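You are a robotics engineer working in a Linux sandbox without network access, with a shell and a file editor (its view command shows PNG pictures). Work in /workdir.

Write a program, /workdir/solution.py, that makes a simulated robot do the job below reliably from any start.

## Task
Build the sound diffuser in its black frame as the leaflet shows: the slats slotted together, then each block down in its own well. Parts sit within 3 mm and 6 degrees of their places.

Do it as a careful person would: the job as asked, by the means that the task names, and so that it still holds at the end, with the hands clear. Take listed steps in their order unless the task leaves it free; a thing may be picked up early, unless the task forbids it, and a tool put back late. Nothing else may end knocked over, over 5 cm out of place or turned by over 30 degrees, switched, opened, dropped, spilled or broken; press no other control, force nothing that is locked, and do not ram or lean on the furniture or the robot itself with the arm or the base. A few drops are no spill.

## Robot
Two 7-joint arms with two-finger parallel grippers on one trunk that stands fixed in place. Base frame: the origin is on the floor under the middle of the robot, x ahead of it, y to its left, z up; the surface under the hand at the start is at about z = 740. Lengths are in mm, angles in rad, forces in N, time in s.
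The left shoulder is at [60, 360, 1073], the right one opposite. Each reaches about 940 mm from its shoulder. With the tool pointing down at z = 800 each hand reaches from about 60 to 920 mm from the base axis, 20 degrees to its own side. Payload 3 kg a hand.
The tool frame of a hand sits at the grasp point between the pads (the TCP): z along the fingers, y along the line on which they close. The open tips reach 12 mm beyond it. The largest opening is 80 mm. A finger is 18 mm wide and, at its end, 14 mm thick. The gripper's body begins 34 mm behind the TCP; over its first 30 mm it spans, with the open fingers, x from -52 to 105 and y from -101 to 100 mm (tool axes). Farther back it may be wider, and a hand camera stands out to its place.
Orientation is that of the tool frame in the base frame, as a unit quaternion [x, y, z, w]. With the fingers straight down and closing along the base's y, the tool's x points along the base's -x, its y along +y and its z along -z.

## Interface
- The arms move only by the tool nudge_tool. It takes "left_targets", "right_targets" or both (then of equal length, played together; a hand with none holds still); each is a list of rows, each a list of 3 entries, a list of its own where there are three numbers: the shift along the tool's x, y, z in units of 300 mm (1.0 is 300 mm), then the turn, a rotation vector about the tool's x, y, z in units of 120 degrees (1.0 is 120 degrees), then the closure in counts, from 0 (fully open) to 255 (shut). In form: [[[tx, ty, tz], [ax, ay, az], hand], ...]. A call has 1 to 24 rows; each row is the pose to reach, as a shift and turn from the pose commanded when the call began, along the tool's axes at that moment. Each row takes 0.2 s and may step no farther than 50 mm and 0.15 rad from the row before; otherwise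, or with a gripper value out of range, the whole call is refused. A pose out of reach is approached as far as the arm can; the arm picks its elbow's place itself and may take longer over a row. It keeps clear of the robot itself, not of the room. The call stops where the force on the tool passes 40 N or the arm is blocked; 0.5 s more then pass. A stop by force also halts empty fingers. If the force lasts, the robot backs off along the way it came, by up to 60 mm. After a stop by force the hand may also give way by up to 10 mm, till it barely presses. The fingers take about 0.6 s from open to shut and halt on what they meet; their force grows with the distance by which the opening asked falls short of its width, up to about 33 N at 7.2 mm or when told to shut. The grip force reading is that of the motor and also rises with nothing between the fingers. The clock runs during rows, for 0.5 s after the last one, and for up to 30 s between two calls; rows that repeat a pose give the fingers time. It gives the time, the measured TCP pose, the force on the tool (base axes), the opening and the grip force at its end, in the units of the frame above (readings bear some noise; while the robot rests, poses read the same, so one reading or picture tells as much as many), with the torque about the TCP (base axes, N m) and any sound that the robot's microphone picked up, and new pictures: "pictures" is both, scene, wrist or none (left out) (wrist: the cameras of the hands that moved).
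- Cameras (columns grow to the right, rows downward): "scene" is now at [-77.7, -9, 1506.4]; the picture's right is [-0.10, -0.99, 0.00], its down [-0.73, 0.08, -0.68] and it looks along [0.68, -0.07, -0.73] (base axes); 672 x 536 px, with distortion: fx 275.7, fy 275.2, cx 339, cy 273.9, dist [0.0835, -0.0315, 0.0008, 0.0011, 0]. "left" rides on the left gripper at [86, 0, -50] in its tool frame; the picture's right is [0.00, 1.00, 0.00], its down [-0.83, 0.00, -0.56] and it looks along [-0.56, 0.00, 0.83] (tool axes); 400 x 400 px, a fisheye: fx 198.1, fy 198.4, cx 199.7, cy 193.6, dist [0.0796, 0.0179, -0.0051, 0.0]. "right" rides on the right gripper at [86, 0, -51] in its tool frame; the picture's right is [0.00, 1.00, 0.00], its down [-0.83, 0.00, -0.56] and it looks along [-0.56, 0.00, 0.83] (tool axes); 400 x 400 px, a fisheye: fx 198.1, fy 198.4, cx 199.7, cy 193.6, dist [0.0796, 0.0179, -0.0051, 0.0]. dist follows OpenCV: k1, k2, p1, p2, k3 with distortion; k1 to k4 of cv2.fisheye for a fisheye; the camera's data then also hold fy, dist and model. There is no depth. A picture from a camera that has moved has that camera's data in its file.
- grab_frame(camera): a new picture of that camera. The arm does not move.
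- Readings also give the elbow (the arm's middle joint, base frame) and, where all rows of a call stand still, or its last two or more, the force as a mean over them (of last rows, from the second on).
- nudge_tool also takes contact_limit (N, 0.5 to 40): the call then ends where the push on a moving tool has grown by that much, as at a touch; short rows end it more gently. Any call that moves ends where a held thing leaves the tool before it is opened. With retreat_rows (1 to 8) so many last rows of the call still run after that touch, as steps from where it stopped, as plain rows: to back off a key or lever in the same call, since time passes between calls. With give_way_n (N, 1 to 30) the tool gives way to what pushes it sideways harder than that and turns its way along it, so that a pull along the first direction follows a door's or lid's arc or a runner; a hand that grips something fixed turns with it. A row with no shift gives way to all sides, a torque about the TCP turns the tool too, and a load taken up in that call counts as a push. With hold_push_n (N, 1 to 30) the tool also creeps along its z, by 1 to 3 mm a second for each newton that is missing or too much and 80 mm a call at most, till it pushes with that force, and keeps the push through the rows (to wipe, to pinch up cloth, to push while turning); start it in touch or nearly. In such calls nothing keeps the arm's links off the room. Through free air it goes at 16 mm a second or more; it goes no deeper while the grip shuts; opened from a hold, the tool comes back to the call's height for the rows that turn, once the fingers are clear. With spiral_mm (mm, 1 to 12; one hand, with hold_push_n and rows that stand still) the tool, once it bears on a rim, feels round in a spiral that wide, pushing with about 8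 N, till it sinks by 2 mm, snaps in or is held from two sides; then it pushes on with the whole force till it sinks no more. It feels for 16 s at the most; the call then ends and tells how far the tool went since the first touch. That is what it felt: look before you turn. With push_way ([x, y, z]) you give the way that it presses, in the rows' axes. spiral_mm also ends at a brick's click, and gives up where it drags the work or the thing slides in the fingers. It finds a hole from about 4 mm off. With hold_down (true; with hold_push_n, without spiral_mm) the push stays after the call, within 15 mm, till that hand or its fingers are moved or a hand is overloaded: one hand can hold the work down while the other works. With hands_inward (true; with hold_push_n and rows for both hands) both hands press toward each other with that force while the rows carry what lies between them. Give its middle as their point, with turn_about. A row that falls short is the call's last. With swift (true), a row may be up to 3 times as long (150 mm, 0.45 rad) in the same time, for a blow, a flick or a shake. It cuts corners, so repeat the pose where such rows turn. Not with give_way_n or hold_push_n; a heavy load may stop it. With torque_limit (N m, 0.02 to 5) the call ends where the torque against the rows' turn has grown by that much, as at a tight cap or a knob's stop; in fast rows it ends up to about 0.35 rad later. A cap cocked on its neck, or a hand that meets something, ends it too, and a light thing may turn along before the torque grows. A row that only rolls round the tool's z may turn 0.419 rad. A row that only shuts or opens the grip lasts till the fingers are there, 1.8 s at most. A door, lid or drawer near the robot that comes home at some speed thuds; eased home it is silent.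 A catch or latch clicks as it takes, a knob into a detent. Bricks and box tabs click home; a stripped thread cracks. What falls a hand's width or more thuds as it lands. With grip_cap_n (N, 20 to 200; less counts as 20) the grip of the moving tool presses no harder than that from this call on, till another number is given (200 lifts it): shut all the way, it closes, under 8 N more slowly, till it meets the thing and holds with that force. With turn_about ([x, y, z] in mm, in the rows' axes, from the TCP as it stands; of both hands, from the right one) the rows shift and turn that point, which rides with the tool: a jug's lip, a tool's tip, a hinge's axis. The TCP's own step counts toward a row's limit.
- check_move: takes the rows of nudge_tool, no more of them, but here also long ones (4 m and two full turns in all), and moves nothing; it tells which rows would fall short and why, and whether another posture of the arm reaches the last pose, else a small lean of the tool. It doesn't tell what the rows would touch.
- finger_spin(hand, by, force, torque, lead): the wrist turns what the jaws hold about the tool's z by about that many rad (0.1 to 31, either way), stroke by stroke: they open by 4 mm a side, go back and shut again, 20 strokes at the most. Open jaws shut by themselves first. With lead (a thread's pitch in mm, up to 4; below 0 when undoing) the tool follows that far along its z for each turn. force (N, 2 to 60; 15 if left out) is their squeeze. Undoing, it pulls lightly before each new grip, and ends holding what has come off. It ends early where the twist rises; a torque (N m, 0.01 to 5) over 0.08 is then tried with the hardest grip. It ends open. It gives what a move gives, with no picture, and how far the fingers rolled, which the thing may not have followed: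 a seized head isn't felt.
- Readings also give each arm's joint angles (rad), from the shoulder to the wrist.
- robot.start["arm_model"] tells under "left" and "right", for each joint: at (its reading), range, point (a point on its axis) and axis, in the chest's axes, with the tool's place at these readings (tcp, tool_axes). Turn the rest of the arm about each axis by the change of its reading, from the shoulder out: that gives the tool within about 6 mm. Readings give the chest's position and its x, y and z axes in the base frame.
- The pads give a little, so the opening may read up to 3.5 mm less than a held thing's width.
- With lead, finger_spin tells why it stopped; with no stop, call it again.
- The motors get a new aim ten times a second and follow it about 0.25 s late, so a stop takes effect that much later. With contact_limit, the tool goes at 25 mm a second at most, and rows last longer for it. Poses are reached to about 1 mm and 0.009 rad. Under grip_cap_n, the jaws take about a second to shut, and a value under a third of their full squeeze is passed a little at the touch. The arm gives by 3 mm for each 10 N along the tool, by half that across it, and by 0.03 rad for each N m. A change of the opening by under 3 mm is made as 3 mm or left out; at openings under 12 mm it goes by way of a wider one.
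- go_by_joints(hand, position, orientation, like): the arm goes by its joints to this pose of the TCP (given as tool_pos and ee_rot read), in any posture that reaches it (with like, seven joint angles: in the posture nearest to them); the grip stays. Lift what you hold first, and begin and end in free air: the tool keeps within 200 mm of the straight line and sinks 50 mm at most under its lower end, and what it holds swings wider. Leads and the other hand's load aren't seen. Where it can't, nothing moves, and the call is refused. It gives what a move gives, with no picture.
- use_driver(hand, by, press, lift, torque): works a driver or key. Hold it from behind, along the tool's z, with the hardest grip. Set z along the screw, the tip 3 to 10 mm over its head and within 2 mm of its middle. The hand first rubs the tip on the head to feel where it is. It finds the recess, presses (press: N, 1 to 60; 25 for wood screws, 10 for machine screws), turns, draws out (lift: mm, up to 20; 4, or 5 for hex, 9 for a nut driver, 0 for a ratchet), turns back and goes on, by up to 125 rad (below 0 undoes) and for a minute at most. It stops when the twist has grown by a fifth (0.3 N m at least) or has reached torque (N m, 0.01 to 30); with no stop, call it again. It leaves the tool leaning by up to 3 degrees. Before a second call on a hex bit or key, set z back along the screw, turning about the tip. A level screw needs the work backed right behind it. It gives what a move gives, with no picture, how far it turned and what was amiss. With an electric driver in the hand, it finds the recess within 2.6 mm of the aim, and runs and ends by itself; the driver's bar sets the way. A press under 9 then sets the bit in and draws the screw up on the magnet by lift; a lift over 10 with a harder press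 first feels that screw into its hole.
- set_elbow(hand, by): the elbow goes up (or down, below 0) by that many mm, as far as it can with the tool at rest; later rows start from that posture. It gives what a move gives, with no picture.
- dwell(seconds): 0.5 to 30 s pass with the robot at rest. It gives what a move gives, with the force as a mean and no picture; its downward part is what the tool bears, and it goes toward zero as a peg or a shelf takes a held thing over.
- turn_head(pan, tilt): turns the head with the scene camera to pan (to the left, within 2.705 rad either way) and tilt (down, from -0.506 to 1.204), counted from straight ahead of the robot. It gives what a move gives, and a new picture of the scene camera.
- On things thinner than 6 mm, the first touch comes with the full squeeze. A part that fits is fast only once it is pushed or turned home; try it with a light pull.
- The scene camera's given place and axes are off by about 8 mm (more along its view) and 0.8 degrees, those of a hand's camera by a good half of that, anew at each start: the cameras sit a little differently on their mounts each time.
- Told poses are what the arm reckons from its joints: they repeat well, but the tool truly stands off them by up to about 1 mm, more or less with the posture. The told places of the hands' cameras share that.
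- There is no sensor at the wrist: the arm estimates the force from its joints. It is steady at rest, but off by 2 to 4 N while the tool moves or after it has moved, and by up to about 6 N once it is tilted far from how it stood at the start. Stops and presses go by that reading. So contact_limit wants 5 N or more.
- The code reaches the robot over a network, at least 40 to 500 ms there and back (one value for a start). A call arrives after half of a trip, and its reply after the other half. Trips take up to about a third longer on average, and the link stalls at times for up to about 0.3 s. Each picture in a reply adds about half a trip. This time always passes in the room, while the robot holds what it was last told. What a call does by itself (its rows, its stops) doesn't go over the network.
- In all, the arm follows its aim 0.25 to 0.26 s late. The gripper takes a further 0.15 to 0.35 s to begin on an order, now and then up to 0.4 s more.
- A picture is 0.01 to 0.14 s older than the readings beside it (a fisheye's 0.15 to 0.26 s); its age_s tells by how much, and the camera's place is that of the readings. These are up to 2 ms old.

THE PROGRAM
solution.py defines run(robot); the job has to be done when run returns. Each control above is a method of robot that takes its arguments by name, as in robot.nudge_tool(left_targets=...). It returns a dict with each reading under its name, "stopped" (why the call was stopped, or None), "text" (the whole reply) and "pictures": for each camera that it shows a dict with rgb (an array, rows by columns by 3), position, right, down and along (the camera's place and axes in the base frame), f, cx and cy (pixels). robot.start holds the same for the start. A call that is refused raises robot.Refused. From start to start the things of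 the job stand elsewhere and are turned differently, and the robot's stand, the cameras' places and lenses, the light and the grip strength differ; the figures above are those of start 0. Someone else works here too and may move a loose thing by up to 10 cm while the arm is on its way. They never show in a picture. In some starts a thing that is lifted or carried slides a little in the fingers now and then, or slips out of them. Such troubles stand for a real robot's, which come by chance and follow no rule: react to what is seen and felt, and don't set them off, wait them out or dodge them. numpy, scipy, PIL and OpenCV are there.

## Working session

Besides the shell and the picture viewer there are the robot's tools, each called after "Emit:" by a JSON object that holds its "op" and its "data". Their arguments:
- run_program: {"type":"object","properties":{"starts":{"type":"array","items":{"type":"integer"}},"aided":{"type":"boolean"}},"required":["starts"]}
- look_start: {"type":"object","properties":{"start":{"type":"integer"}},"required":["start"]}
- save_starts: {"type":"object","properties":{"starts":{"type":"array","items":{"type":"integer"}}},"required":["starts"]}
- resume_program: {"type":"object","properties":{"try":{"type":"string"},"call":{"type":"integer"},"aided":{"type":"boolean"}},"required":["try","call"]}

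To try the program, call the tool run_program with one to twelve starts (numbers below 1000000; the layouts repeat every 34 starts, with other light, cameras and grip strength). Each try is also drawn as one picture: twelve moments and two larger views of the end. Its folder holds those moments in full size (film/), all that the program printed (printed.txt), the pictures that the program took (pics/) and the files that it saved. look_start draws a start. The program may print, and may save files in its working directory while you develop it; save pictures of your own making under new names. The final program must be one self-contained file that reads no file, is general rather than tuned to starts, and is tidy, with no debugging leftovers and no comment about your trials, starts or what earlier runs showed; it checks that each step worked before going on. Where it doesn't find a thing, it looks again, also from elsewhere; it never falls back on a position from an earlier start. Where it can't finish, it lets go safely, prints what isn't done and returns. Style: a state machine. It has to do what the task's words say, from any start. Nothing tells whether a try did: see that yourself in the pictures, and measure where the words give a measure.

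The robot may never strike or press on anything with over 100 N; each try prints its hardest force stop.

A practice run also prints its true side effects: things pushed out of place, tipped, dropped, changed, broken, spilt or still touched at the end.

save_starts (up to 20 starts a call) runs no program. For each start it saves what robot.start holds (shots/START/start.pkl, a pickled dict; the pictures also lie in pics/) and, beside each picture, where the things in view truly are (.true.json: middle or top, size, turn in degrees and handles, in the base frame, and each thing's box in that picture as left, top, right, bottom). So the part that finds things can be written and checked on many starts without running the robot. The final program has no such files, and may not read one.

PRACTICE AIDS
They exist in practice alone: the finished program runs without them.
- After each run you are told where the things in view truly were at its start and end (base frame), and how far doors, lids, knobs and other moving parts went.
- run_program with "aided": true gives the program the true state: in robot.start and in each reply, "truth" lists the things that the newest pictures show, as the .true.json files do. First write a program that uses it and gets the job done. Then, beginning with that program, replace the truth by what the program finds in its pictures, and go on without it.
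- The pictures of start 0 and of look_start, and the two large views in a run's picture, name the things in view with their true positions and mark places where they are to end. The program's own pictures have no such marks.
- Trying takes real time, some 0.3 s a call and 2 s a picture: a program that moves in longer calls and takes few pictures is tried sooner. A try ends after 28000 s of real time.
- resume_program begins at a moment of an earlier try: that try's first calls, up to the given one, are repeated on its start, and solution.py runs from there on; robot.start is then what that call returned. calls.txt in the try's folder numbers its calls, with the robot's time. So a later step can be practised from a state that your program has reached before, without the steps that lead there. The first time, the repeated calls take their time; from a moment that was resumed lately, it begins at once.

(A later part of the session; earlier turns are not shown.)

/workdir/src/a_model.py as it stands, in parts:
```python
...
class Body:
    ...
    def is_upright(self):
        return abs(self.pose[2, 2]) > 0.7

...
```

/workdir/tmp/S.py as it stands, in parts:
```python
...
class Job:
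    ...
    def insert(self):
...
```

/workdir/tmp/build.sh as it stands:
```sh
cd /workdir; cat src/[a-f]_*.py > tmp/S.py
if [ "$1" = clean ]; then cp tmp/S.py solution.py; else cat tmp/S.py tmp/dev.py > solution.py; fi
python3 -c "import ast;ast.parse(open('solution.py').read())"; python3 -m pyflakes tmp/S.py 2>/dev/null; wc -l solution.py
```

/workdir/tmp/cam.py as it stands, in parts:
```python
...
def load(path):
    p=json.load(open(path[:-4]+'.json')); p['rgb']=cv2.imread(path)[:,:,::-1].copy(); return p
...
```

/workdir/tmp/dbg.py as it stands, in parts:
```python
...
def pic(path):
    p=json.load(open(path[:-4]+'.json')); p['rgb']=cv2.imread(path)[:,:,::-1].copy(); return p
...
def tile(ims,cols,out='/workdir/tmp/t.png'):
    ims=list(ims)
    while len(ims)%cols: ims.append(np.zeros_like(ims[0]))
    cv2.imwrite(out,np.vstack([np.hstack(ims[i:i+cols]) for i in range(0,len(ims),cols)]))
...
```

```bash
cd /workdir && cat src/e_plan.py
```

```text
# ---------------------------------------------------------------------------------------------
# Planning
# ---------------------------------------------------------------------------------------------

@dataclass(eq=False)
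class Move:
    """A part's way from start to goal in one hand. grip is the tool's pose in the part's axes."""
    cost: float
    arm: Arm
    part: Body
    grip: np.ndarray
    start: np.ndarray
    opening: float
    blockers: list
    goal: np.ndarray = None
    seat: Seat = None
    onward: "Move" = None           # the other hand takes the part over at the goal

    @property
    def width(self):
        return gripped_width(self.part, self.grip)


def gripped_width(part, grip):
    return float(np.round(np.abs(grip[:3, 1]) @ part.shape.size))


def grips(kind, rest):
    """The ways to hold an upright or lying part from above, each with its cost."""
    length, width, height = extent(kind, rest)
    if kind.endswith("slat"):
        depths = (min(17, height - 0.5),)
        offsets = [x for x in (0, -PITCH, PITCH, -2 * PITCH, 2 * PITCH) if abs(x) < length / 2 - 20]
    else:
        depths, offsets = (22, 14), (0, -6, 6) if rest is UPRIGHT else (0, -length / 3, length / 3)
    leans = range(-45, 46, 5) if height > 10 else range(-15, 16, 5)
    for quarter, depth, offset, degrees in itertools.product(range(0, 4, 1 if length == width else 2),
                                                             depths, offsets, leans):
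        lean = degrees * DEGREE
        tip = 12 * np.cos(lean) + 9 * abs(np.sin(lean))
        cost = abs(degrees) / 10 + 12 * abs(offset) / length + (depths[0] - depth) / 16
        yield cost, (inverse(rest) @ turn(z=quarter * np.pi / 2) @ shift(offset, 0, height / 2 - depth + tip)
                     @ turn(y=lean) @ DOWN)


def entry_height(part):
    """How high over its seat a part first meets the frame or the slats."""
    return RIM - FLOOR if part.kind == "long slat" else SLAT_HEIGHT


def way_in(part, grip):
    """The poses, in the seat's axes, by which a part gets between the walls that then guide it.

    A slat has next to no play lengthwise. So the end under the camera dips into its notch first,
    a little short of the notch's back, and slides up to it; then the other end comes down.
    """
    hover = entry_height(part) + 4
    if not part.is_slat:
        return [shift(z=hover), shift(z=hover - 12)]
    length, side = part.shape.size[0], np.sign(grip[0, 0])
    corner = shift(side * length / 2, 0, -SLAT_HEIGHT / 2)
    inside = RIM - FLOOR - 4
    return [corner @ shift(side * outward, 0, height) @ turn(y=side * rise / length) @ inverse(corner)
            for outward, height, rise in ((-2, hover, 12), (-2, inside, 12), (1, inside, 12), (1, inside, 0),
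                                          (0, inside - 3, 0))]


def hand(tool, opening):
    return solids(tool, hand_boxes(opening))


def lowest_points(rows):
    """The height of the lowest corner of each solid."""
    return rows[:, 0, 2] - (np.abs(rows[:, 1:4, 2]) * rows[:, 4]).sum(1)


def raised(tool, ceiling, part=None, grip=None):
    """The tool pose, lifted till the hand and the part in it are above the ceiling."""
    lowest = lowest_points(hand(tool, 80)).min()
    if part:
        lowest = min(lowest, carry(tool @ inverse(grip), part.shape.corners)[:, 2].min())
    return shift(z=max(ceiling - lowest, 0)) @ tool


class Planner:
    """Chooses part, arm and grip so that the arm reaches both ends and the hand touches nothing."""
    MARGINS = np.repeat([2.5, 0.5, 7.0], [2, 4, 7])     # for the hand's boxes
    DETOUR = 12.0                                       # the cost of moving a part one more time
    RELEASE = 10.0                                      # the fingers open by that much to let go

    def __init__(self, bench, arms, is_feasible):
        self.bench, self.arms, self.is_feasible = bench, arms, is_feasible
        self.ceiling = None

    def _in_the_way(self, part, pose, grip, opening):
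        """The loose parts that hinder a hand with the part at this pose; None if a fixed thing does."""
        boxes = hand(pose @ grip, opening)
        lowest = lowest_points(boxes)
        if (lowest[:6].min() < carry(pose, part.shape.corners)[:, 2].min() - 1.5 or lowest[6:].min() < TABLE + 16
                or gaps(boxes[6:], solids(pose, part.shape.hull)).min() < 4):
            return None
        way_up = np.concatenate([solids(shift(z=height) @ pose, part.shape.hull) for height in (8, 30, 60)])
        blockers = []
        for body in self.bench.bodies:
            if body is not part and distance(body.pose, pose) < 450:
                other = solids(body.pose, body.shape.boxes) if body.kind == "frame" else body.hull
                loose = body in self.bench.loose
                if (gaps(boxes, other).min(1) < self.MARGINS).any() or (loose and gaps(way_up, other).min() < -2):
                    if not loose:
                        return None
                    blockers.append(body)
        return blockers

    def _strain(self, arm, part, pose, grip):
        """The cost of reaching the part at this pose, and the place above it."""
        spare = arm.spare_reach(pose @ grip)
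        if spare > 10:
            spare = min(spare, arm.spare_reach(raised(pose @ grip, self.ceiling, part, grip)))
        return max(40 - spare, 0) / 12 if spare > 10 else np.inf

    def _landings(self, part, goal, rest):
        """Cost, arm, grip and blockers of the ways to put the part at the goal, the cheapest first."""
        ways = [(cost + self._strain(arm, part, goal, grip), arm, grip)
                for cost, grip in grips(part.kind, rest) for arm in self.arms]
        for cost, arm, grip in sorted(ways, key=lambda way: way[0]):
            if cost < np.inf:
                blockers = self._in_the_way(part, goal, grip, gripped_width(part, grip) + self.RELEASE)
                if blockers is not None:
                    yield cost, arm, grip, blockers

    def _lifts(self, arm, part, grip):
        """The ways to take the part up with this grip, as moves without a goal."""
        for start in part.equal_poses():
            tool = start @ grip
            if tool[2, 2] > -0.5 or abs(tool[2, 1]) > 0.45:
                continue
            cost = self._strain(arm, part, start, grip) + distance(tool, arm.home) / 1000
            for extra, room in ((0, 20), (1, 11)) if cost < np.inf else ():
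                opening = gripped_width(part, grip) + room
                blockers = self._in_the_way(part, start, grip, opening)
                if blockers is not None:
                    yield Move(cost + extra, arm, part, grip, start, opening, blockers)
                    if not blockers:
                        break

    def _completed(self, lift, cost, blockers, **ending):
        blockers = list(dict.fromkeys(lift.blockers + blockers))
        cost += lift.cost + self.DETOUR * len(blockers)
        cost += lift.arm.winding(lift.start @ lift.grip, ending["goal"] @ lift.grip) / 4
        return replace(lift, cost=cost, blockers=blockers, **ending)

    def _moves(self, parts, goal, rest=UPRIGHT, seat=None, count=6):
        """The cheapest moves by which one hand brings one of the parts to the goal."""
        found = []
        for cost, arm, grip, blockers in self._landings(parts[0], goal, rest):
            if len(found) == count and cost > found[-1].cost:
                break
            found += [self._completed(lift, cost, blockers, goal=goal, seat=seat)
                      for part in parts for lift in self._lifts(arm, part, grip)]
            found = sorted(found, key=lambda move: move.cost)[:count]
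        return found

    def _handovers(self, part, goal, seat=None, count=6):
        """The cheapest ways to take a flat slat by its edges and pass it, aslant, to the other hand."""
        landings, found = list(itertools.islice(self._landings(part, goal, UPRIGHT), 60)), []
        for (cost, grip), giver in itertools.product(grips(part.kind, lying(part.kind)), self.arms):
            aslant = shift(520, 0, self.ceiling + 110) @ turn(x=giver.side * np.pi / 4)
            meeting = min(Body(part.kind, aslant).equal_poses(), key=lambda pose: (pose @ grip)[2, 2])
            for lift in self._lifts(giver, part, grip) if giver.spare_reach(meeting @ grip) > 10 else ():
                for (more, taker, other_grip, blockers), start in itertools.product(
                        landings, Body(part.kind, meeting).equal_poses()):
                    tool = start @ other_grip
                    if (taker is not giver and taker.spare_reach(tool) > 10
                            and gaps(hand(tool, 30), hand(meeting @ grip, 50)).min() > 15):
                        onward = Move(more, taker, part, other_grip, start, 30, [], goal, seat)
                        found.append(self._completed(lift, cost + more, blockers, goal=meeting, onward=onward))
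                        break
        return sorted(found, key=lambda move: move.cost)[:count]

    def _first_step(self, moves, depth):
        """What to do first for the cheapest feasible move: the move itself, or clearing its way."""
        cleared = []
        for move in moves:
            if not move.blockers:
                if self.is_feasible(move):
                    return move
            elif depth and move.blockers[0] not in cleared:
                cleared.append(move.blockers[0])
                first = self._put_aside(move.blockers[0], depth - 1)
                if first:
                    return first
        return None

    def _ways(self, part, goal, seat=None):
        if part.is_slat and not part.is_upright:
            return self._handovers(part, goal, seat)
        return self._moves([part], goal, seat=seat)

    def _put_aside(self, part, depth, toward=None):
        """A move to a free spot, upright if it can be, from where the part can go on toward a pose."""
        for rest in [UPRIGHT] * (part.is_upright or not part.is_slat) + [lying(part.kind)] * (not part.is_upright):
            for spot in self.bench.free_spots(part, rest)[:36:3]:
                if toward is not None and (rest is UPRIGHT or part.is_slat):
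                    before, part.pose = part.pose, spot
                    further = self._ways(part, toward)
                    part.pose = before
                    if not further or further[0].cost > self.DETOUR:
                        continue
                first = self._first_step(self._moves([part], spot, rest, count=3), depth)
                if first:
                    return first
        return None

    def next_move(self):
        """The next move in the leaflet's present step, or None."""
        self.ceiling = self.bench.ceiling()
        seats = [seat for seat in self.bench.open_seats if seat.kind == self.bench.open_seats[0].kind]
        parts = [part for part in self.bench.loose if part.kind == seats[0].kind]
        standing = [part for part in parts if part.is_upright]
        fallen = [part for part in parts if not part.is_upright]
        for seat in seats:
            goal = self.bench.frame.pose @ seat.pose
            first = standing and self._first_step(self._moves(standing, goal, seat=seat), depth=2)
            for part in fallen + standing:
                if part.is_slat and part in fallen:
                    first = first or self._first_step(self._handovers(part, goal, seat), depth=2)
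                first = first or self._put_aside(part, depth=2, toward=goal)
            if first:
                return first
        return None
```

```bash
cd /workdir && cat src/f_job.py; cat tmp/dev.py; cat tmp/t4.py
```

```text
# ---------------------------------------------------------------------------------------------
# The job
# ---------------------------------------------------------------------------------------------

class State(Enum):
    FIND_FRAME = auto()     # look for the frame
    CALIBRATE = auto()      # calibrate both hand cameras on it
    SURVEY = auto()         # look for the loose parts
    PLAN = auto()           # choose the next move
    APPROACH = auto()       # go over the part and see that it is still there
    GRASP = auto()
    CARRY = auto()          # bring it over its goal and see how it lies in the fingers
    ALIGN = auto()          # measure part and frame again, just over the seat
    INSERT = auto()
    SET_DOWN = auto()       # stand the part on the table, or put it back
    RELEASE = auto()
    CHECK = auto()          # see that the part is where it was meant to go
    INSPECT = auto()        # look the finished diffuser over
    RECOVER = auto()        # get clear after something has gone wrong
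    FINISH = auto()
    DONE = auto()


class Job:
    """The state machine. Each state is the method of its name, which returns the next state."""
    MOST_TROUBLES = 30
    # Where the cameras look for parts, from the frame's middle toward each arm's side: x, y, yaw.
    ROUNDS = (((-200, 260, 0), (-20, 340, 0), (90, 250, 0)),
              ((-30, 40, 0), (-230, 90, -60), (-40, 210, -90), (90, 110, -30), (30, 420, 50), (-200, 470, 50)))
    # Where a part that has caught on an edge is tried next, in its own axes.
    FEELING = ((0, 0), (0, 0), (0.9, 0.6), (-0.9, -0.6), (-0.9, 0.6), (0.9, -0.6), (0, 1.3), (0, -1.3))

    def __init__(self, robot):
        self.robot = robot
        self.arms = [Arm(robot, "left"), Arm(robot, "right")]
        self.bench = Bench()
        self.planner = Planner(self.bench, self.arms)
        self.move = self.held = None
        self.calibrated = False
        self.troubles = self.tries = 0

    def run(self):
        state = State.FIND_FRAME
        while state is not State.DONE:
            try:
                state = getattr(self, state.name.lower())()
            except Dropped as error:
                self.held = None
                state = self.trouble(error)
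            except (Blocked, self.robot.Refused) as error:
                state = self.trouble(error)

    def trouble(self, what):
        print(f"Trouble: {what}.")
        self.troubles += 1
        return State.RECOVER if self.troubles <= self.MOST_TROUBLES + 3 else State.FINISH

    # -- getting about --

    def above(self, tool):
        """The tool pose, lifted till the hand and its load clear everything."""
        boxes = load(self.held, self.move.grip) if self.held else load()
        return raised(tool, self.bench.ceiling(self.held), boxes)

    def rise(self, arm, picture=False):
        top = self.above(arm.aim)
        if distance(top, arm.aim) > 1 or picture:
            arm.follow(arm.between(arm.aim, top, row=25) + [top] * 3 * picture, picture=picture)

    def travel(self, arm, tool, picture=False):
        """Move to a tool pose, or to the place above it, keeping above everything."""
        for other in self.arms:
            if other is not arm and distance(other.aim, other.home) > 30:
                self.rise(other)
                other.move(other.home)
        self.rise(arm)
        poses = [self.above(pose) for pose in arm.between(arm.aim, self.above(tool), row=40)]
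        arm.follow(poses + poses[-1:] * 3 * picture, picture=picture)

    def look(self, arm, x, y, height, yaw=0.0):
        """A view from over this point, or from as near as the arm gets."""
        tool = shift(x, y, TABLE + height) @ turn(z=yaw * DEGREE) @ DOWN
        for _ in range(40):
            if arm.spare_reach(tool) < 25:
                tool[:2, 3] += 10 * unit((arm.shoulder + (450, 0, 0) - tool[:3, 3])[:2])
        self.travel(arm, tool, picture=True)
        return arm.view()

    def look_near_frame(self, arm, x, y, height, yaw=0.0):
        """As look, but from the frame's middle, and with y and yaw toward the arm's own side."""
        middle = self.bench.frame.pose[:2, 3]
        return self.look(arm, middle[0] + x, middle[1] + arm.side * y, height, arm.side * yaw)

    # -- finding things --

    def find_frame(self):
        self.arms[1].move(self.arms[1].home)
        self.arms[0].move(self.arms[0].home)
        for (x, y), arm in itertools.product(((640, 0), (540, 120), (680, 260), (480, 350)), self.arms):
            if self.bench.find_frame([self.look(arm, x, arm.side * y, 280)]):
                return State.SURVEY if self.calibrated else State.CALIBRATE
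        print("The frame is nowhere to be seen.")
        return State.FINISH

    def calibrate(self):
        for arm in self.arms:
            views = [self.look_near_frame(arm, *place) for place in
                     ((0, 90, 230, 0), (20, 10, 150, 0), (0, -30, 150, -90), (-20, 50, 160, 50))]
            if not self.bench.calibrate(views):
                self.trouble(f"the {arm.name} camera does not show the frame as expected")
                return State.FIND_FRAME if self.troubles < 4 else State.FINISH
        self.bench.find_leaflet(views[:2])
        self.calibrated = True
        return State.SURVEY

    def survey(self):
        bench = self.bench
        bench.loose, bench.views = [], []
        for anyhow, places in enumerate(self.ROUNDS):
            for arm in reversed(self.arms):
                bench.views += [self.look_near_frame(arm, x, y, 250, yaw) for x, y, yaw in places]
            bench.find_parts(bench.views, anyhow)
            if not bench.missing:
                break
        for seat, part in itertools.product(bench.open_seats, list(bench.loose)):
            if part.kind == seat.kind and bench.seat_error(seat, part) < 3:
                bench.occupy(seat, part)
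        return State.PLAN

    # -- moving a part --

    def plan(self):
        if not self.bench.open_seats:
            return State.INSPECT
        self.move, self.tries = self.planner.next_move(), 0
        if self.move is None:
            self.troubles += 7
            return self.trouble(f"no way is seen to place a {self.bench.open_seats[0].kind}")
        self.move.part.pose = self.move.start
        return State.APPROACH

    def approach(self):
        move, bench = self.move, self.bench
        move.arm.opening = move.opening
        self.travel(move.arm, move.start @ move.grip, picture=True)
        views = [move.arm.view()]
        if bench.examine(views, move.part, [4, 4, 1, 0.003, 0.003, 0.05]) < 0.4:
            return self.trouble(f"the {move.part.kind} is not where it was")
        if any(bench.has_gone(views, part) for part in bench.loose if distance(part.pose, move.start) < 220):
            return self.trouble("something has been moved")
        move.start = move.part.pose
        return State.GRASP

    def grasp(self):
        move, arm = self.move, self.move.arm
        tool = move.start @ move.grip
        before = shift(*30 * (np.array([0, 0, 1]) - tool[2, 1] * tool[:3, 1])) @ tool
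        arm.move(self.above(before))
        if arm.move(before, tool, touch=8):
            return self.trouble(f"the hand has met something on its way to the {move.part.kind}")
        arm.set_opening(0)
        if not -3.5 < arm.width - move.part.shape.size[1] < 1.5:
            return self.trouble(f"the fingers have missed the {move.part.kind}")
        self.held = move.part
        return State.CARRY

    def measure(self):
        """Fit the held part, and the frame if it is to go there, to the hand's present picture."""
        move, bench = self.move, self.bench
        views = [move.arm.view()]
        move.grip = bench.find_grip(views, self.held, move.grip)
        if move.seat:
            if bench.track_frame(views) < 0.45 and not bench.find_frame(views):
                raise Blocked("the frame is not where it was")
            move.goal = bench.frame.pose @ move.seat.pose

    def carry(self):
        move = self.move
        self.travel(move.arm, move.goal @ move.grip, picture=True)
        self.measure()
        return State.ALIGN if move.seat else State.SET_DOWN

    def align(self):
        move, arm = self.move, self.move.arm
        hover = shift(z=entry_height(self.held) + 6) @ move.goal @ move.grip
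        if arm.aim[2, 3] > hover[2, 3] + 1:
            arm.move(shift(z=arm.aim[2, 3] - hover[2, 3]) @ hover)
            if arm.move(hover, touch=8):
                return self.trouble(f"something is in the way of the {self.held.kind}")
        arm.move(hover, picture=True)
        self.measure()
        return State.INSERT

    def insert(self):
        move, arm = self.move, self.move.arm
        goal = move.goal @ shift(*self.FEELING[self.tries])

        def height():
            return (arm.pose @ inverse(move.grip))[2, 3] - goal[2, 3]

        way = [goal @ pose @ move.grip for pose in way_in(self.held, move.grip)]
        arm.move(way[0])
        stopped = arm.move(*way[1:], row=2.0, touch=14 if self.held.is_slat else 8)
        if not stopped or height() < entry_height(self.held) - 5:
            arm.move(shift(z=-3) @ goal @ move.grip, row=3.0, touch=22)
            if height() < 2:
                return State.RELEASE
        self.tries += 1
        if self.tries == len(self.FEELING):
            return self.trouble(f"the {self.held.kind} does not go in")
        arm.move(shift(z=max(entry_height(self.held) + 5 - height(), 0)) @ arm.aim, row=10)
        return State.ALIGN

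    def set_down(self):
        move, arm = self.move, self.move.arm
        tool = move.goal @ move.grip
        self.travel(arm, tool)
        if not arm.move(shift(z=10) @ tool, touch=8):
            arm.move(shift(z=-3) @ tool, row=2.0, touch=6)
        if arm.pose[2, 3] > tool[2, 3] + 6 and move.goal is not move.start:
            return self.trouble(f"there is no room for the {self.held.kind}")
        return State.RELEASE

    def release(self):
        move, arm = self.move, self.move.arm
        move.part.pose, self.held = move.goal, None
        arm.set_opening(move.part.shape.size[1] + Planner.RELEASE)
        self.rise(arm, picture=True)
        return State.CHECK

    def check(self):
        move, bench = self.move, self.bench
        views = [move.arm.view()]
        if not move.seat:
            if bench.examine(views, move.part, [4, 4, 1, 0.003, 0.003, 0.05]) < 0.4:
                return self.trouble(f"the {move.part.kind} does not stand where it was set down")
            return State.PLAN
        bench.occupy(move.seat, move.part)
        bench.track_frame(views)
        if not bench.confirm(views, move.seat):
            return self.trouble(f"the {move.part.kind} does not sit right")
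        print(f"Placed: {move.seat.name}.")
        return State.PLAN

    # -- ending --

    def recover(self):
        if self.held:
            if self.move.goal is self.move.start:
                return State.RELEASE
            self.move.goal, self.move.seat = self.move.start, None
            return State.SET_DOWN
        for arm in self.arms:
            if arm.opening == 0:
                arm.set_opening(self.move.opening)
            self.rise(arm)
        if self.troubles >= self.MOST_TROUBLES:
            return State.FINISH
        return State.SURVEY if self.calibrated else State.FIND_FRAME

    def inspect(self):
        bench = self.bench
        arm = self.arms[0 if bench.frame.pose[1, 3] > 0 else 1]
        views = [self.look_near_frame(arm, 0, y, 220, yaw) for y, yaw in ((60, 0), (-40, 0), (-30, -90))]
        if bench.track_frame(views) < 0.45:
            bench.find_frame(views)
        if all([bench.confirm(views, seat) for seat in bench.seats if not seat.part.is_slat]):
            return State.FINISH
        return self.trouble("not every part sits right")

    def finish(self):
        for arm in self.arms:
            try:
                if arm.opening == 0:
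                    arm.set_opening(self.move.opening)
                    self.held = None
                self.rise(arm)
                arm.move(arm.home)
            except (Dropped, Blocked, self.robot.Refused) as error:
                print(f"The {arm.name} hand is not parked: {error}.")
        undone = [seat.name for seat in self.bench.open_seats]
        print("Not done: " + "; ".join(undone) + "." if undone else "The diffuser is built.")
        return State.DONE


def run(robot):
    Job(robot).run()


# ======================= development add-on (not part of the final file) =======================
import pickle as _pk, time as _tm
np.set_printoptions(suppress=True, precision=2, linewidth=200)
_LOG = []
def _p(*a): _LOG.append(' '.join(str(x) for x in a))
def _sh(T): return f"{T[:3,3].round(1)}{Rotation.from_matrix(T[:3,:3]).as_euler('xyz',degrees=True).round(1)}"
def _wrap(cls, name, after):
    f = getattr(cls, name)
    def g(s, *a, **k):
        pre = [x.pose.copy() for x in a if isinstance(x, Body)]
        r = f(s, *a, **k); after(s, a, k, r, pre); return r
    setattr(cls, name, g)
class _Rec:
    def __init__(s, r): s._r = r; s.start = r.start; s.Refused = r.Refused; s.calls = []; s.t = 0; s.n = 0
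    def __getattr__(s, n):
        def g(**k):
            s.n += 1
            try: o = getattr(s._r, n)(**k)
            except s._r.Refused as e:
                s.calls.append((n, k, str(e))); _p('REFUSED', n, e); raise
            c = dict(o); c.pop('truth', None)
            if c.get('pictures'): c['pictures'] = {h: {kk: vv for kk, vv in p.items() if kk != 'rgb'} for h, p in c['pictures'].items()}
            s.calls.append((n, k, c)); s.t = o.get('time_s', s.t)
            if n == 'check_move' and 'fall short' in o['text']: _p('   check', o['text'][:300])
            return o
        return g
_SNAP = []
def _snap(what, b, views, part=None, extra=None):
    bodies = b.bodies
    _SNAP.append(dict(what=what, call=_ROB[0].n, views=[(v.tag, v.tool, v.opening_, v.camera.mount.copy()) for v in views],
        frame=b.frame and b.frame.pose.copy(), leaflet=b.leaflet and b.leaflet.pose.copy(), seats=[s.part and s.part.pose.copy() for s in b.seats] if False else [None if s.part is None else s.part.pose.copy() for s in b.seats],
        loose=[(p.kind, p.pose.copy()) for p in b.loose], part=None if part is None else (part.kind, part.pose.copy(), bodies.index(part) if part in bodies else None), extra=extra))
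_ROB = []
def _pre(cls, name, before):
    f = getattr(cls, name)
    def g(s, *a, **k):
        before(s, a, k); return f(s, *a, **k)
    setattr(cls, name, g)
def _hooks(rob):
    _ROB.append(rob)
    def vw(s, a, k, r, p): r.tag = (rob.n, s.name); r.opening_ = s.width
    _wrap(Arm, 'view', vw)
    _pre(Bench, 'track_frame', lambda s, a, k: _snap('frame', s, a[0], None, (a[1:], k)))
    _pre(Bench, 'find_parts', lambda s, a, k: _snap('parts', s, a[0], None, a[1:]))
    _pre(Bench, 'find_grip', lambda s, a, k: _snap('grip', s, a[0], a[1], a[2]))
    _pre(Bench, 'examine', lambda s, a, k: len(a[0]) <= 3 and _snap('examine', s, a[0], a[1], a[2:]))
    _wrap(Bench, 'track_frame', lambda s, a, k, r, p: _p('   frame', round(r, 2), _sh(s.frame.pose)))
    _wrap(Bench, 'calibrate', lambda s, a, k, r, p: _p('   mount', r, _sh(a[0][0].camera.mount), _sh(s.frame.pose)))
    _wrap(Bench, 'find_leaflet', lambda s, a, k, r, p: _p('   leaflet', s.leaflet and _sh(s.leaflet.pose)))
    _wrap(Bench, 'find_parts', lambda s, a, k, r, p: _p('   parts', *[f'\n      {b.kind} {_sh(b.pose)} {getattr(b,"mark",0):.2f}' for b in s.loose], '\n      missing', dict(s.missing)))
    def ex(s, a, k, r, p):
        a[1].mark = r
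        if len(a[0]) <= 3: _p('   examine', a[1].kind, round(r, 2), 'moved', _sh(inverse(p[0]) @ a[1].pose))
    _wrap(Bench, 'examine', ex)
    _wrap(Bench, 'find_grip', lambda s, a, k, r, p: _p('   grip', round(support([Matches(a[0][0], a[1], s.bodies, 2)]), 2), 'part moved in tool', _sh(inverse(r) @ a[2])))
    def fo(s, a, k, r, p):
        if len(a) > 1 and a[1] or k.get('touch'):
            _p('   touch', a[1] if len(a) > 1 else k.get('touch'), 'STOP' if r else 'free', 'short of end', (s.pose[:3, 3] - a[0][-1][:3, 3]).round(1), 'F', s.reply[s.name + '_contact_force'], 'T', s.reply[s.name + '_torque'])
    _wrap(Arm, 'follow', fo)
    for st in State:
        n = st.name.lower()
        if hasattr(Job, n):
            def mk(n, f):
                def g(s):
                    t = _tm.process_time(); _p(f'#{len(rob.calls)} t{rob.t:.0f}', n.upper()); r = f(s); t = _tm.process_time() - t
                    if t > 3: _p(f'   cpu {t:.0f}')
                    m = s.move
                    if n == 'plan' and m and r is State.APPROACH:
                        _p('==', m.arm.name, m.seat.name if m.seat else 'aside ' + m.part.kind, 'from', _sh(m.start), 'to', _sh(m.goal), 'grip', _sh(m.grip @ DOWN), 'cost', round(m.cost, 1), 'open', m.opening)
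                    if n == 'insert': _p('   end at', _sh(inverse(m.goal) @ m.arm.pose @ inverse(m.grip)), 'tries', s.tries)
                    if n == 'grasp': _p('   width', m.arm.width)
                    return r
                return g
            setattr(Job, n, mk(n, getattr(Job, n)))
    _wrap(Job, 'trouble', lambda s, a, k, r, p: _p('!!! TROUBLE', a[0]))
def run(robot):
    rob = _Rec(robot); _hooks(rob)
    import builtins
    g = globals(); g['print'] = lambda *a: builtins.print(*a) if not str(a[0]).startswith('Placed') else None
    try: Job(rob).run()
    finally:
        open('log.txt', 'w').write('\n'.join(_LOG) + '\n')
        st = dict(robot.start); st.pop('pictures', None); st.pop('truth', None)
        _pk.dump(_SNAP, open('snaps.pkl', 'wb'))
        _pk.dump((st, rob.calls), open('calls.pkl', 'wb'))
# offline planner test on all layouts
import sys; sys.path.insert(0,'/workdir/tmp')
from dbg import *
import S
class Rob:
    Refused=KeyError
    def check_move(s,**k): return {'text':'ok'}
def world(n):
    r=Rob(); r.start=pickle.load(open(f'shots/{n}/start.pkl','rb'))
    th=json.load(open(f'shots/{n}/pics/000_scene.true.json'))['things']
    for f in glob.glob(f'shots/{n}/pics/*.true.json'):
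        for t in json.load(open(f))['things']:
            if not any(np.allclose(t['centre'],u['centre']) for u in th): th.append(t)
    b=S.Bench()
    for t in th: b.loose.append(S.Body(t['name'].replace(' wooden',''),S.shift(*t['centre'])@S.turn(z=np.radians(t['yaw']))))
    ls=[p for p in b.loose if p.is_slat]; cy=ls[0].pose[1,3]-295; cx=min(p.pose[0,3] for p in ls)+70
    b.set_frame(S.shift(cx,cy,740)); b.leaflet=S.Body('leaflet',S.shift(cx+226,cy,740)@S.turn(y=.49))
    b.loose=[p for p in b.loose if p.kind!='brown block']
    for d in (-80,0,80): b.loose.append(S.Body('brown block',S.shift(cx+179,cy+295+d,796.5)))
    k=0
    for kind,c in b.missing.items():
        for i in range(c):
            b.loose.append(S.Body(kind,S.shift(cx+170,cy-420-70*k,744+S.SHAPES[kind].size[2]/2))); k+=1
    return r,b,cx,cy,k
class FakePlan(S.Plan):
    def __init__(s,views,middle,radius,height): s.middle=np.asarray(middle,float); s.half=int(radius/s.CELL)
    def share(s,c):
        t=np.arange(-s.half,s.half+1)*s.CELL; x,y=np.meshgrid(s.middle[0]+t,s.middle[1]+t,indexing='ij')
        return ((x>280)&((x<CX-115)|(abs(y-CY)>460))&(abs(y)<600)).astype(np.float32)
S.Plan=FakePlan
for n in map(int,sys.argv[1:]):
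    r,b,CX,CY,k=world(n); arms=[S.Arm(r,'left'),S.Arm(r,'right')]; P=S.Planner(b,arms,lambda m:True); out=[]; t=time.time()
    while b.open_seats and len(out)<40:
        m=P.next_move()
        if not m: out.append('STUCK'); break
        g=m.grip; lean=np.degrees(np.arcsin(-g[2,0])); yaw=np.degrees(m.arm._split(m.goal@g)[3])
        off=np.hypot(*g[:2,3])
        out.append(f"{m.arm.name[0].upper()}{m.part.kind[0]}{'' if m.seat else '>'+str(m.goal[:2,3].round().astype(int))}"+(f"/{lean:.0f}" if abs(lean)>1 else '')+(f"o{off:.0f}" if off>1 else '')+(f"y{yaw:.0f}" if abs(yaw)>1 else ''))
        if m.seat: b.occupy(m.seat,m.part)
        else: m.part.pose=m.goal
    print(n,(int(CX),int(CY)),k,f'{time.time()-t:.0f}s',' '.join(out))
```

```bash
cd /workdir && sed -i 's/return abs(self.pose\[2, 2\]) > 0.7/return bool(abs(self.pose[2, 2]) > 0.7)/' src/a_model.py && sh tmp/build.sh && python3 tmp/t4.py 0 27 7 10 20 8 23; cat tmp/brief.py; cat tmp/dbg.py; cat tmp/t6.py
```

```text
1537 solution.py
0 (610, -40) 1 6s Lb>[391  61] Lly-90 Lly-90 Ls Ls Lsy-180 Ls Rw Rwy90 Rw Rw Roy90 Ro Roy90 Ro Rgy180 Rgy90 Rg Lb Lb Lb
27 (710, -140) 1 7s Lb>[451   1]/25 Ll/20o45y-90 Ll/15o45y-90 Ls/5 Ls/20 Ls/-30y-180 Ls/20o45 Rwy90 Rw Rw Rw Ro Ro Roy90 Ro Rg Rg/15y90 Rg/30 Rb Lb/30 Lb/40
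7 (660, -140) 1 7s Lb>[401 -39]/15 Ll/10y-90 Lly-90 Lsy-180 Lsy-180 Ls/-15y-180 Ls/-30y-180 Rw Rw Rw Rw Ro Ro Roy90 Ro Rg Rgy90 Rg/10 Rb Lb/10 Lb/20
10 (710, -90) 1 7s Lb>[451  11]/25 Ll/10y-90 Ll/5y-90 Ls Ls/5 Ls/-15y-180 Ls/-30y-180 Rw Rw Rw Rw Ro Ro Roy90 Ro Rg/5 Rg/15y90 Rg/25 Rb Lb/20 Lb/35
20 (710, -90) 1 7s Lb>[451  11]/25 Ll/10y-90 Ll/5y-90 Ls Ls/5 Ls/15 Ls/-35y-180 Rw Rw Rw Rw Ro Ro Roy90 Ro Rg/5 Rg/15y90 Rg/25 Rb Lb/20 Lb/35
8 (710, -40) 1 7s Lb>[451  61]/25 Ll/10y-90 Lly-90 Ls Ls Ls/-5y-180 Ls/-15y-180 Rw/5 Rw Rw Rw Ro Ro Roy90 Ro Rg/15 Rg/15y90 Rg/20 Rb Lb/20 Lb/30
23 (710, 10) 1 7s Lb>[451 111]/20 Lly-90 Lly-90 Lsy-180 Ls Lsy-180 Ls/-5y-180 Lw Rwy180 Rw Rw Ro Ro/10 Roy90 Ro Rg/25 Rg/15y90 Rg/20 Lb/5 Lb/20 Lb/25
import sys,re
for d in sys.argv[1:]:
    out=[];cur=''
    for l in open(d+'/log.txt'):
        l=l.rstrip()
        if l.startswith('=='):
            m=re.match(r'== (\w+) (.*?) from (\[.*?\])(\[.*?\]) to (\[.*?\])(\[.*?\]) grip (\[.*?\])(\[.*?\])',l)
            g=[float(x) for x in m[8][1:-1].split()]; p=[float(x) for x in m[7][1:-1].split()]
            out.append(cur); cur=f"{call} {m[1][0].upper()} {m[2].replace('column','c').replace('row','r').replace(' block','').replace(', ',' ')} l{g[1]:.0f} y{g[2]:.0f}"+(f" o{abs(p[0])+abs(p[1]):.0f}" if abs(p[0])+abs(p[1])>1 else '')+':'
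        elif l.startswith('#'): call=l.split()[0]; st=l.split()[-1]; cur+=' SURVEY' if st=='SURVEY' else ' INSPECT' if st=='INSPECT' else ''
        elif l.startswith('   examine'): cur+=' e'+re.search(r' (\d\.\d+) moved',l)[1][1:]
        elif l.startswith('   grip'):
            v=[float(x) for x in re.findall(r'-?\d+\.\d*',l)]; cur+=f' g{v[0]:.2f}'.replace('0.','.')+(f'({v[1]:.0f},{v[3]:.0f},{v[5]:.0f}deg)' if max(abs(v[1]),abs(v[3]),abs(v[5]))>2.5 else '')
        elif l.startswith('   frame'): cur+=' f'+l.split()[1][1:]
        elif l.startswith('   end at'): cur+=' end'+re.sub(r' +',' ',re.search(r'\[.*?\]',l)[0])
        elif l.startswith('!!!'): cur+=' \n   '+call+' '+l[:150]
        elif l.startswith('      missing'): cur+=' miss'+l[14:].replace(' block','').replace("'",'')
        elif l.startswith('   check'): cur+=' chk'
        elif l.startswith('REFUSED'): cur+=' '+l[:200]
    out.append(cur); print(d); print('\n'.join(out))
import sys,json,glob,pickle,time
import numpy as np, cv2
np.set_printoptions(suppress=True,precision=2,linewidth=200)
def pic(path):
    p=json.load(open(path[:-4]+'.json')); p['rgb']=cv2.imread(path)[:,:,::-1].copy(); return p
def mkview(S,path,cam,opening=80):
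    p=pic(path); told=np.eye(4); told[:3,:3]=np.array([p['right'],p['down'],p['along']]).T; told[:3,3]=p['position']
    nom=np.eye(4); nom[:3,:3]=np.array([[0,1,0],[-.827,0,-.562],[-.562,0,.827]]).T; nom[:3,3]=[86,0,-50.5]
    return S.View(p,cam,told@np.linalg.inv(nom),opening)
def draw(S,view,bodies,others=None,sc=2,reach=2):
    im=np.clip(view.rgb,0,255)[:,:,::-1]; im=(255*(im/255.)**.8*(0.6+0.4*view.clear[...,None])).astype(np.uint8)
    im=cv2.resize(im,None,fx=sc,fy=sc,interpolation=cv2.INTER_CUBIC)
    for b in bodies:
        m=S.Matches(view,b,bodies if others is None else others,reach)
        for u,a in zip(view.project(S.carry(b.pose,m.points)),m.agreeing()):
            cv2.circle(im,tuple((((u+.5)*sc-.5)*16).astype(int)),14,(0,255,0) if a else (0,0,255),-1,cv2.LINE_AA,4)
    return im[::-1,::-1].copy()
PAL={'wood':(60,140,190),'white':(255,255,255),'grey':(150,150,150),'black':(90,0,0),'orange':(0,100,255),'green':(0,200,0),'brown':(120,0,160),'yellow':(0,255,255)}
def classes(view):
    return sum(view.shares[k][...,None]*np.array(c) for k,c in PAL.items()).astype(np.uint8)[::-1,::-1].copy()
def tile(ims,cols,out='/workdir/tmp/t.png'):
    ims=list(ims)
    while len(ims)%cols: ims.append(np.zeros_like(ims[0]))
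    cv2.imwrite(out,np.vstack([np.hstack(ims[i:i+cols]) for i in range(0,len(ims),cols)]))
def show(T):
    from scipy.spatial.transform import Rotation
    return f"{T[:3,3].round(2)} {Rotation.from_matrix(T[:3,:3]).as_euler('xyz',degrees=True).round(2)}"

_VC={}; _PF={}
def picfile(run,n):
    import os
    if run not in _PF:
        st,c=pickle.load(open(run+'/calls.pkl','rb')); files=sorted(glob.glob(run+'/pics/*.png'),key=lambda f:int(os.path.basename(f).split('_')[0]))[3:]
        _PF[run]=dict(zip([i+1 for i,(_,k,o) in enumerate(c) if not isinstance(o,str) and o.get('pictures')],files))
    return _PF[run][n]
def restore(S,run,sn):
    """bench, views, part from a snapshot"""
    b=S.Bench()
    if sn['frame'] is not None: b.set_frame(sn['frame'].copy())
    if sn['leaflet'] is not None: b.leaflet=S.Body('leaflet',sn['leaflet'])
    for s,p in zip(b.seats,sn['seats']):
        if p is not None: s.part=S.Body(s.kind,p.copy())
    b.loose=[S.Body(k,p.copy()) for k,p in sn['loose']]
    views=[]
    for (n,h),tool,op,mount in sn['views']:
        if (run,n) not in _VC:
            if len(_VC)>40: _VC.clear()
            cam=S.Camera(); cam.mount=mount; _VC[run,n]=S.View(pic(picfile(run,n)),cam,tool,op)
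        views.append(_VC[run,n])
    part=None
    if sn['part']: part=b.bodies[sn['part'][2]] if sn['part'][2] is not None else S.Body(sn['part'][0],sn['part'][1].copy())
    return b,views,part
def snaps(run,what=None,call=None):
    return [s for s in pickle.load(open(run+'/snaps.pkl','rb')) if (what is None or s['what']==what) and (call is None or s['call'] in call)]
import sys; sys.path.insert(0,'/workdir/tmp')
from dbg import *
import S
run=sys.argv[1]; ims=[]
for a in sys.argv[2:]:
    what,call=a.split(':'); sn=[s for s in snaps(run,what) if s["call"]>=int(call)][0]; b,V,part=restore(S,run,sn)
    if what=='frame': r=b.track_frame(V); bodies=[b.frame]+[p for p in b.seated if p.is_slat]
    if what=='examine': r=b.examine(V,part,*sn['extra']); bodies=[part]
    if what=='grip': b.find_grip(V,part,sn['extra']); r=0; bodies=[part]
    print(a,r); ims+=[draw(S,V[0],bodies,b.bodies),cv2.resize(classes(V[0]),None,fx=2,fy=2)]
tile([cv2.resize(i,(700,700),interpolation=cv2.INTER_AREA) for i in ims],2)
```

```bash
cd /workdir && ls runs; ls runs/009_start0 | head -20; python3 tmp/brief.py runs/009_start0
```

```text
002_start1
004_start0
005_start0
006_start0
007_start0
008_start0
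009_start0
calls.pkl
calls.txt
film
film.png
log.txt
pics
printed.txt
snaps.pkl
solution.py
runs/009_start0
 f.91 f.32 SURVEY miss{white: 1} miss{white: 1} chk
#33 L aside brn l-0 y0: e.92 g.90 e.92
#46 L long slat r 1 l-0 y180: e.94 g.85 f.88 g.89 f.82 end[ 0.5 -0.5 -1. ] f.87 e.93
#61 L long slat r 2 l-0 y180: e.94 g.89 f.89 g.89 f.86 end[ 0.4 -0.8 -0.6] f.89 e.94
#76 L short slat c 1 l-0 y0: e.91 g.86 f.9 g.86 f.84 end[-0.1 -0.2 -0.5] f.91 e.88 chk
#91 L short slat c 2 l-0 y0: e.91 g.83 f.89 g.85 f.83 end[ 0.3 -0.2 -0.2] f.9 e.89
#107 L short slat c 3 l-0 y0: e.91 g.81 f.87 g.87 f.84 end[ 0.8 -0.4 -0.6] f.87 e.87
#122 L short slat c 4 l-0 y0: e.89 g.87 f.86 g.87 f.79 end[-0.5 0.1 -0.5] f.86 e.89 chk chk chk chk chk chk
#137 R aside white l-0 y0: e.88 g.78 e.57
#156 R white r 1 c 2 l-0 y0: e.65 g.79 f.85 g.78 f.85 end[-1. 0.4 34. ] g.76 f.83 end[-0.1 -0.4 33.4] g.71 f.82 end[ 0.8 0.6 -1.2] f.89 e.79
#179 R white r 2 c 5 l-0 y90: e.84 g.76 f.76 g.80 f.83 end[ 0.3 0.7 -1.1] f.78 e.77
#194 R white r 3 c 1 l-0 y0: e.76 g.82 f.83 g.81 f.77 end[ 0.3 -0.4 -0.8] f.85 e.87 
   #209 !!! TROUBLE no way is seen to place a white block SURVEY miss{}
#216 R white r 3 c 3 l-0 y90: e.36 
   #217 !!! TROUBLE the white block is not where it was SURVEY miss{}
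#226 R white r 3 c 3 l-0 y0: e.71 g.80 f.8 g.79 f.81 end[ 0.8 0.3 -1.1] f.85 e.85
#242 R orange r 1 c 4 l-0 y90: e.89 g.76 f.77 g.67 f.73 end[ 0.6 0.5 -1. ] f.77 e.81
#257 R orange r 2 c 1 l-0 y0: e.91 g.69 f.86 g.70 f.77 end[ 0.3 0.6 -0.9] f.82 e.86
#272 R orange r 3 c 2 l-0 y0: e.91 g.82 f.77 g.87 f.75 end[ 0.8 0.3 -1. ] f.78 e.82
#287 R orange r 3 c 5 l5 y0: e.91 g.82 f.69 g.85 f.68 end[ 0.6 0.2 -1.2] f.69 e.83
#302 R green r 1 c 1 l-0 y0: e.91 g.83 f.81 g.80 f.76 end[ 0.6 -0.4 -1. ] f.81 e.82
#317 R green r 1 c 5 l-0 y90: e.86 g.84 f.78 g.84 f.73 end[ 0.5 0.4 -1.7] f.64 e.81
#332 R green r 2 c 4 l-0 y0: e.91 g.82 f.71 g.87 f.71 end[ 0.6 -0.1 -1. ] f.69 e.85 chk chk chk chk chk chk
#347 L aside brn l-0 y0: e.92 g.90 e.92
#366 L brn r 1 c 3 l-0 y0: e.91 g.82 f.7 g.88 f.74 end[ 0.6 -0.3 -0.6] f.73 e.86
#381 L brn r 2 c 2 l-0 y0: e.92 
   #386 !!! TROUBLE the part has slipped from the fingers SURVEY miss{brown: 1} miss{}
#411 L brn r 2 c 2 l-0 y0: e.79 g.89 f.75 g.76 f.73 end[ 0.6 0.2 -0.3] f.79 e.77 chk chk chk chk chk chk chk chk chk chk chk chk chk chk chk chk chk chk chk chk chk chk chk chk chk chk chk chk chk chk chk chk chk chk chk chk chk chk chk chk chk chk chk chk chk chk chk chk chk chk chk chk chk chk chk chk chk chk chk chk chk chk chk chk chk chk 
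   #426 !!! TROUBLE no way is seen to place a brown block SURVEY miss{brown: 1} miss{}
#514 R brn r 3 c 4 l-45 y0: e.83 g.86 f.45 
   #521 !!! TROUBLE the frame is not where it was e.88
#531 R brn r 3 c 4 l-45 y0: e.85 g.86 f.5 g.88 f.58 end[-0.2 1. -0.6] f.42 e.76 INSPECT f.74 e.32 e.82 e.73 e.62 e.87 e.86 e.87 e.71 e.87 e.9 e.93 e.81 e.92 e.78
```

```bash
cd /workdir && cat > tmp/t7.py <<'E'
import sys; sys.path.insert(0,'/workdir/tmp')
from dbg import *
ims=[]
for n in range(34):
    th=[]
    for f in glob.glob(f'shots/{n}/pics/*.true.json'):
        th+=json.load(open(f))['things']
    ls=[t for t in th if 'slat' in t['name']]; cy=ls[0]['centre'][1]-295; cx=min(t['centre'][0] for t in ls)+70
    p=pic(f'shots/{n}/pics/000_scene.png')
    u,v=np.meshgrid(np.linspace(210,-210,280),np.linspace(310,0,206))
    P=np.stack([cx+226+v*np.sin(.52),cy+u,740+v*np.cos(.52)],-1).reshape(-1,3)
    R=np.array([p['right'],p['down'],p['along']]); L=(P-p['position'])@R.T
    K=np.array([[p['f'],0,p['cx']],[0,p['fy'],p['cy']],[0,0,1]])
    px=cv2.projectPoints(L,np.zeros(3),np.zeros(3),K,np.array(p['dist'],float))[0].reshape(206,280,2).astype(np.float32)
    im=cv2.remap(p['rgb'][:,:,::-1].copy(),px,None,cv2.INTER_CUBIC); cv2.putText(im,str(n),(2,14),0,.5,(0,0,255),1); ims.append(im)
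tile(ims,6)
E
rm -f tmp/t.png; python3 tmp/t7.py
```

```text
(no output)
```

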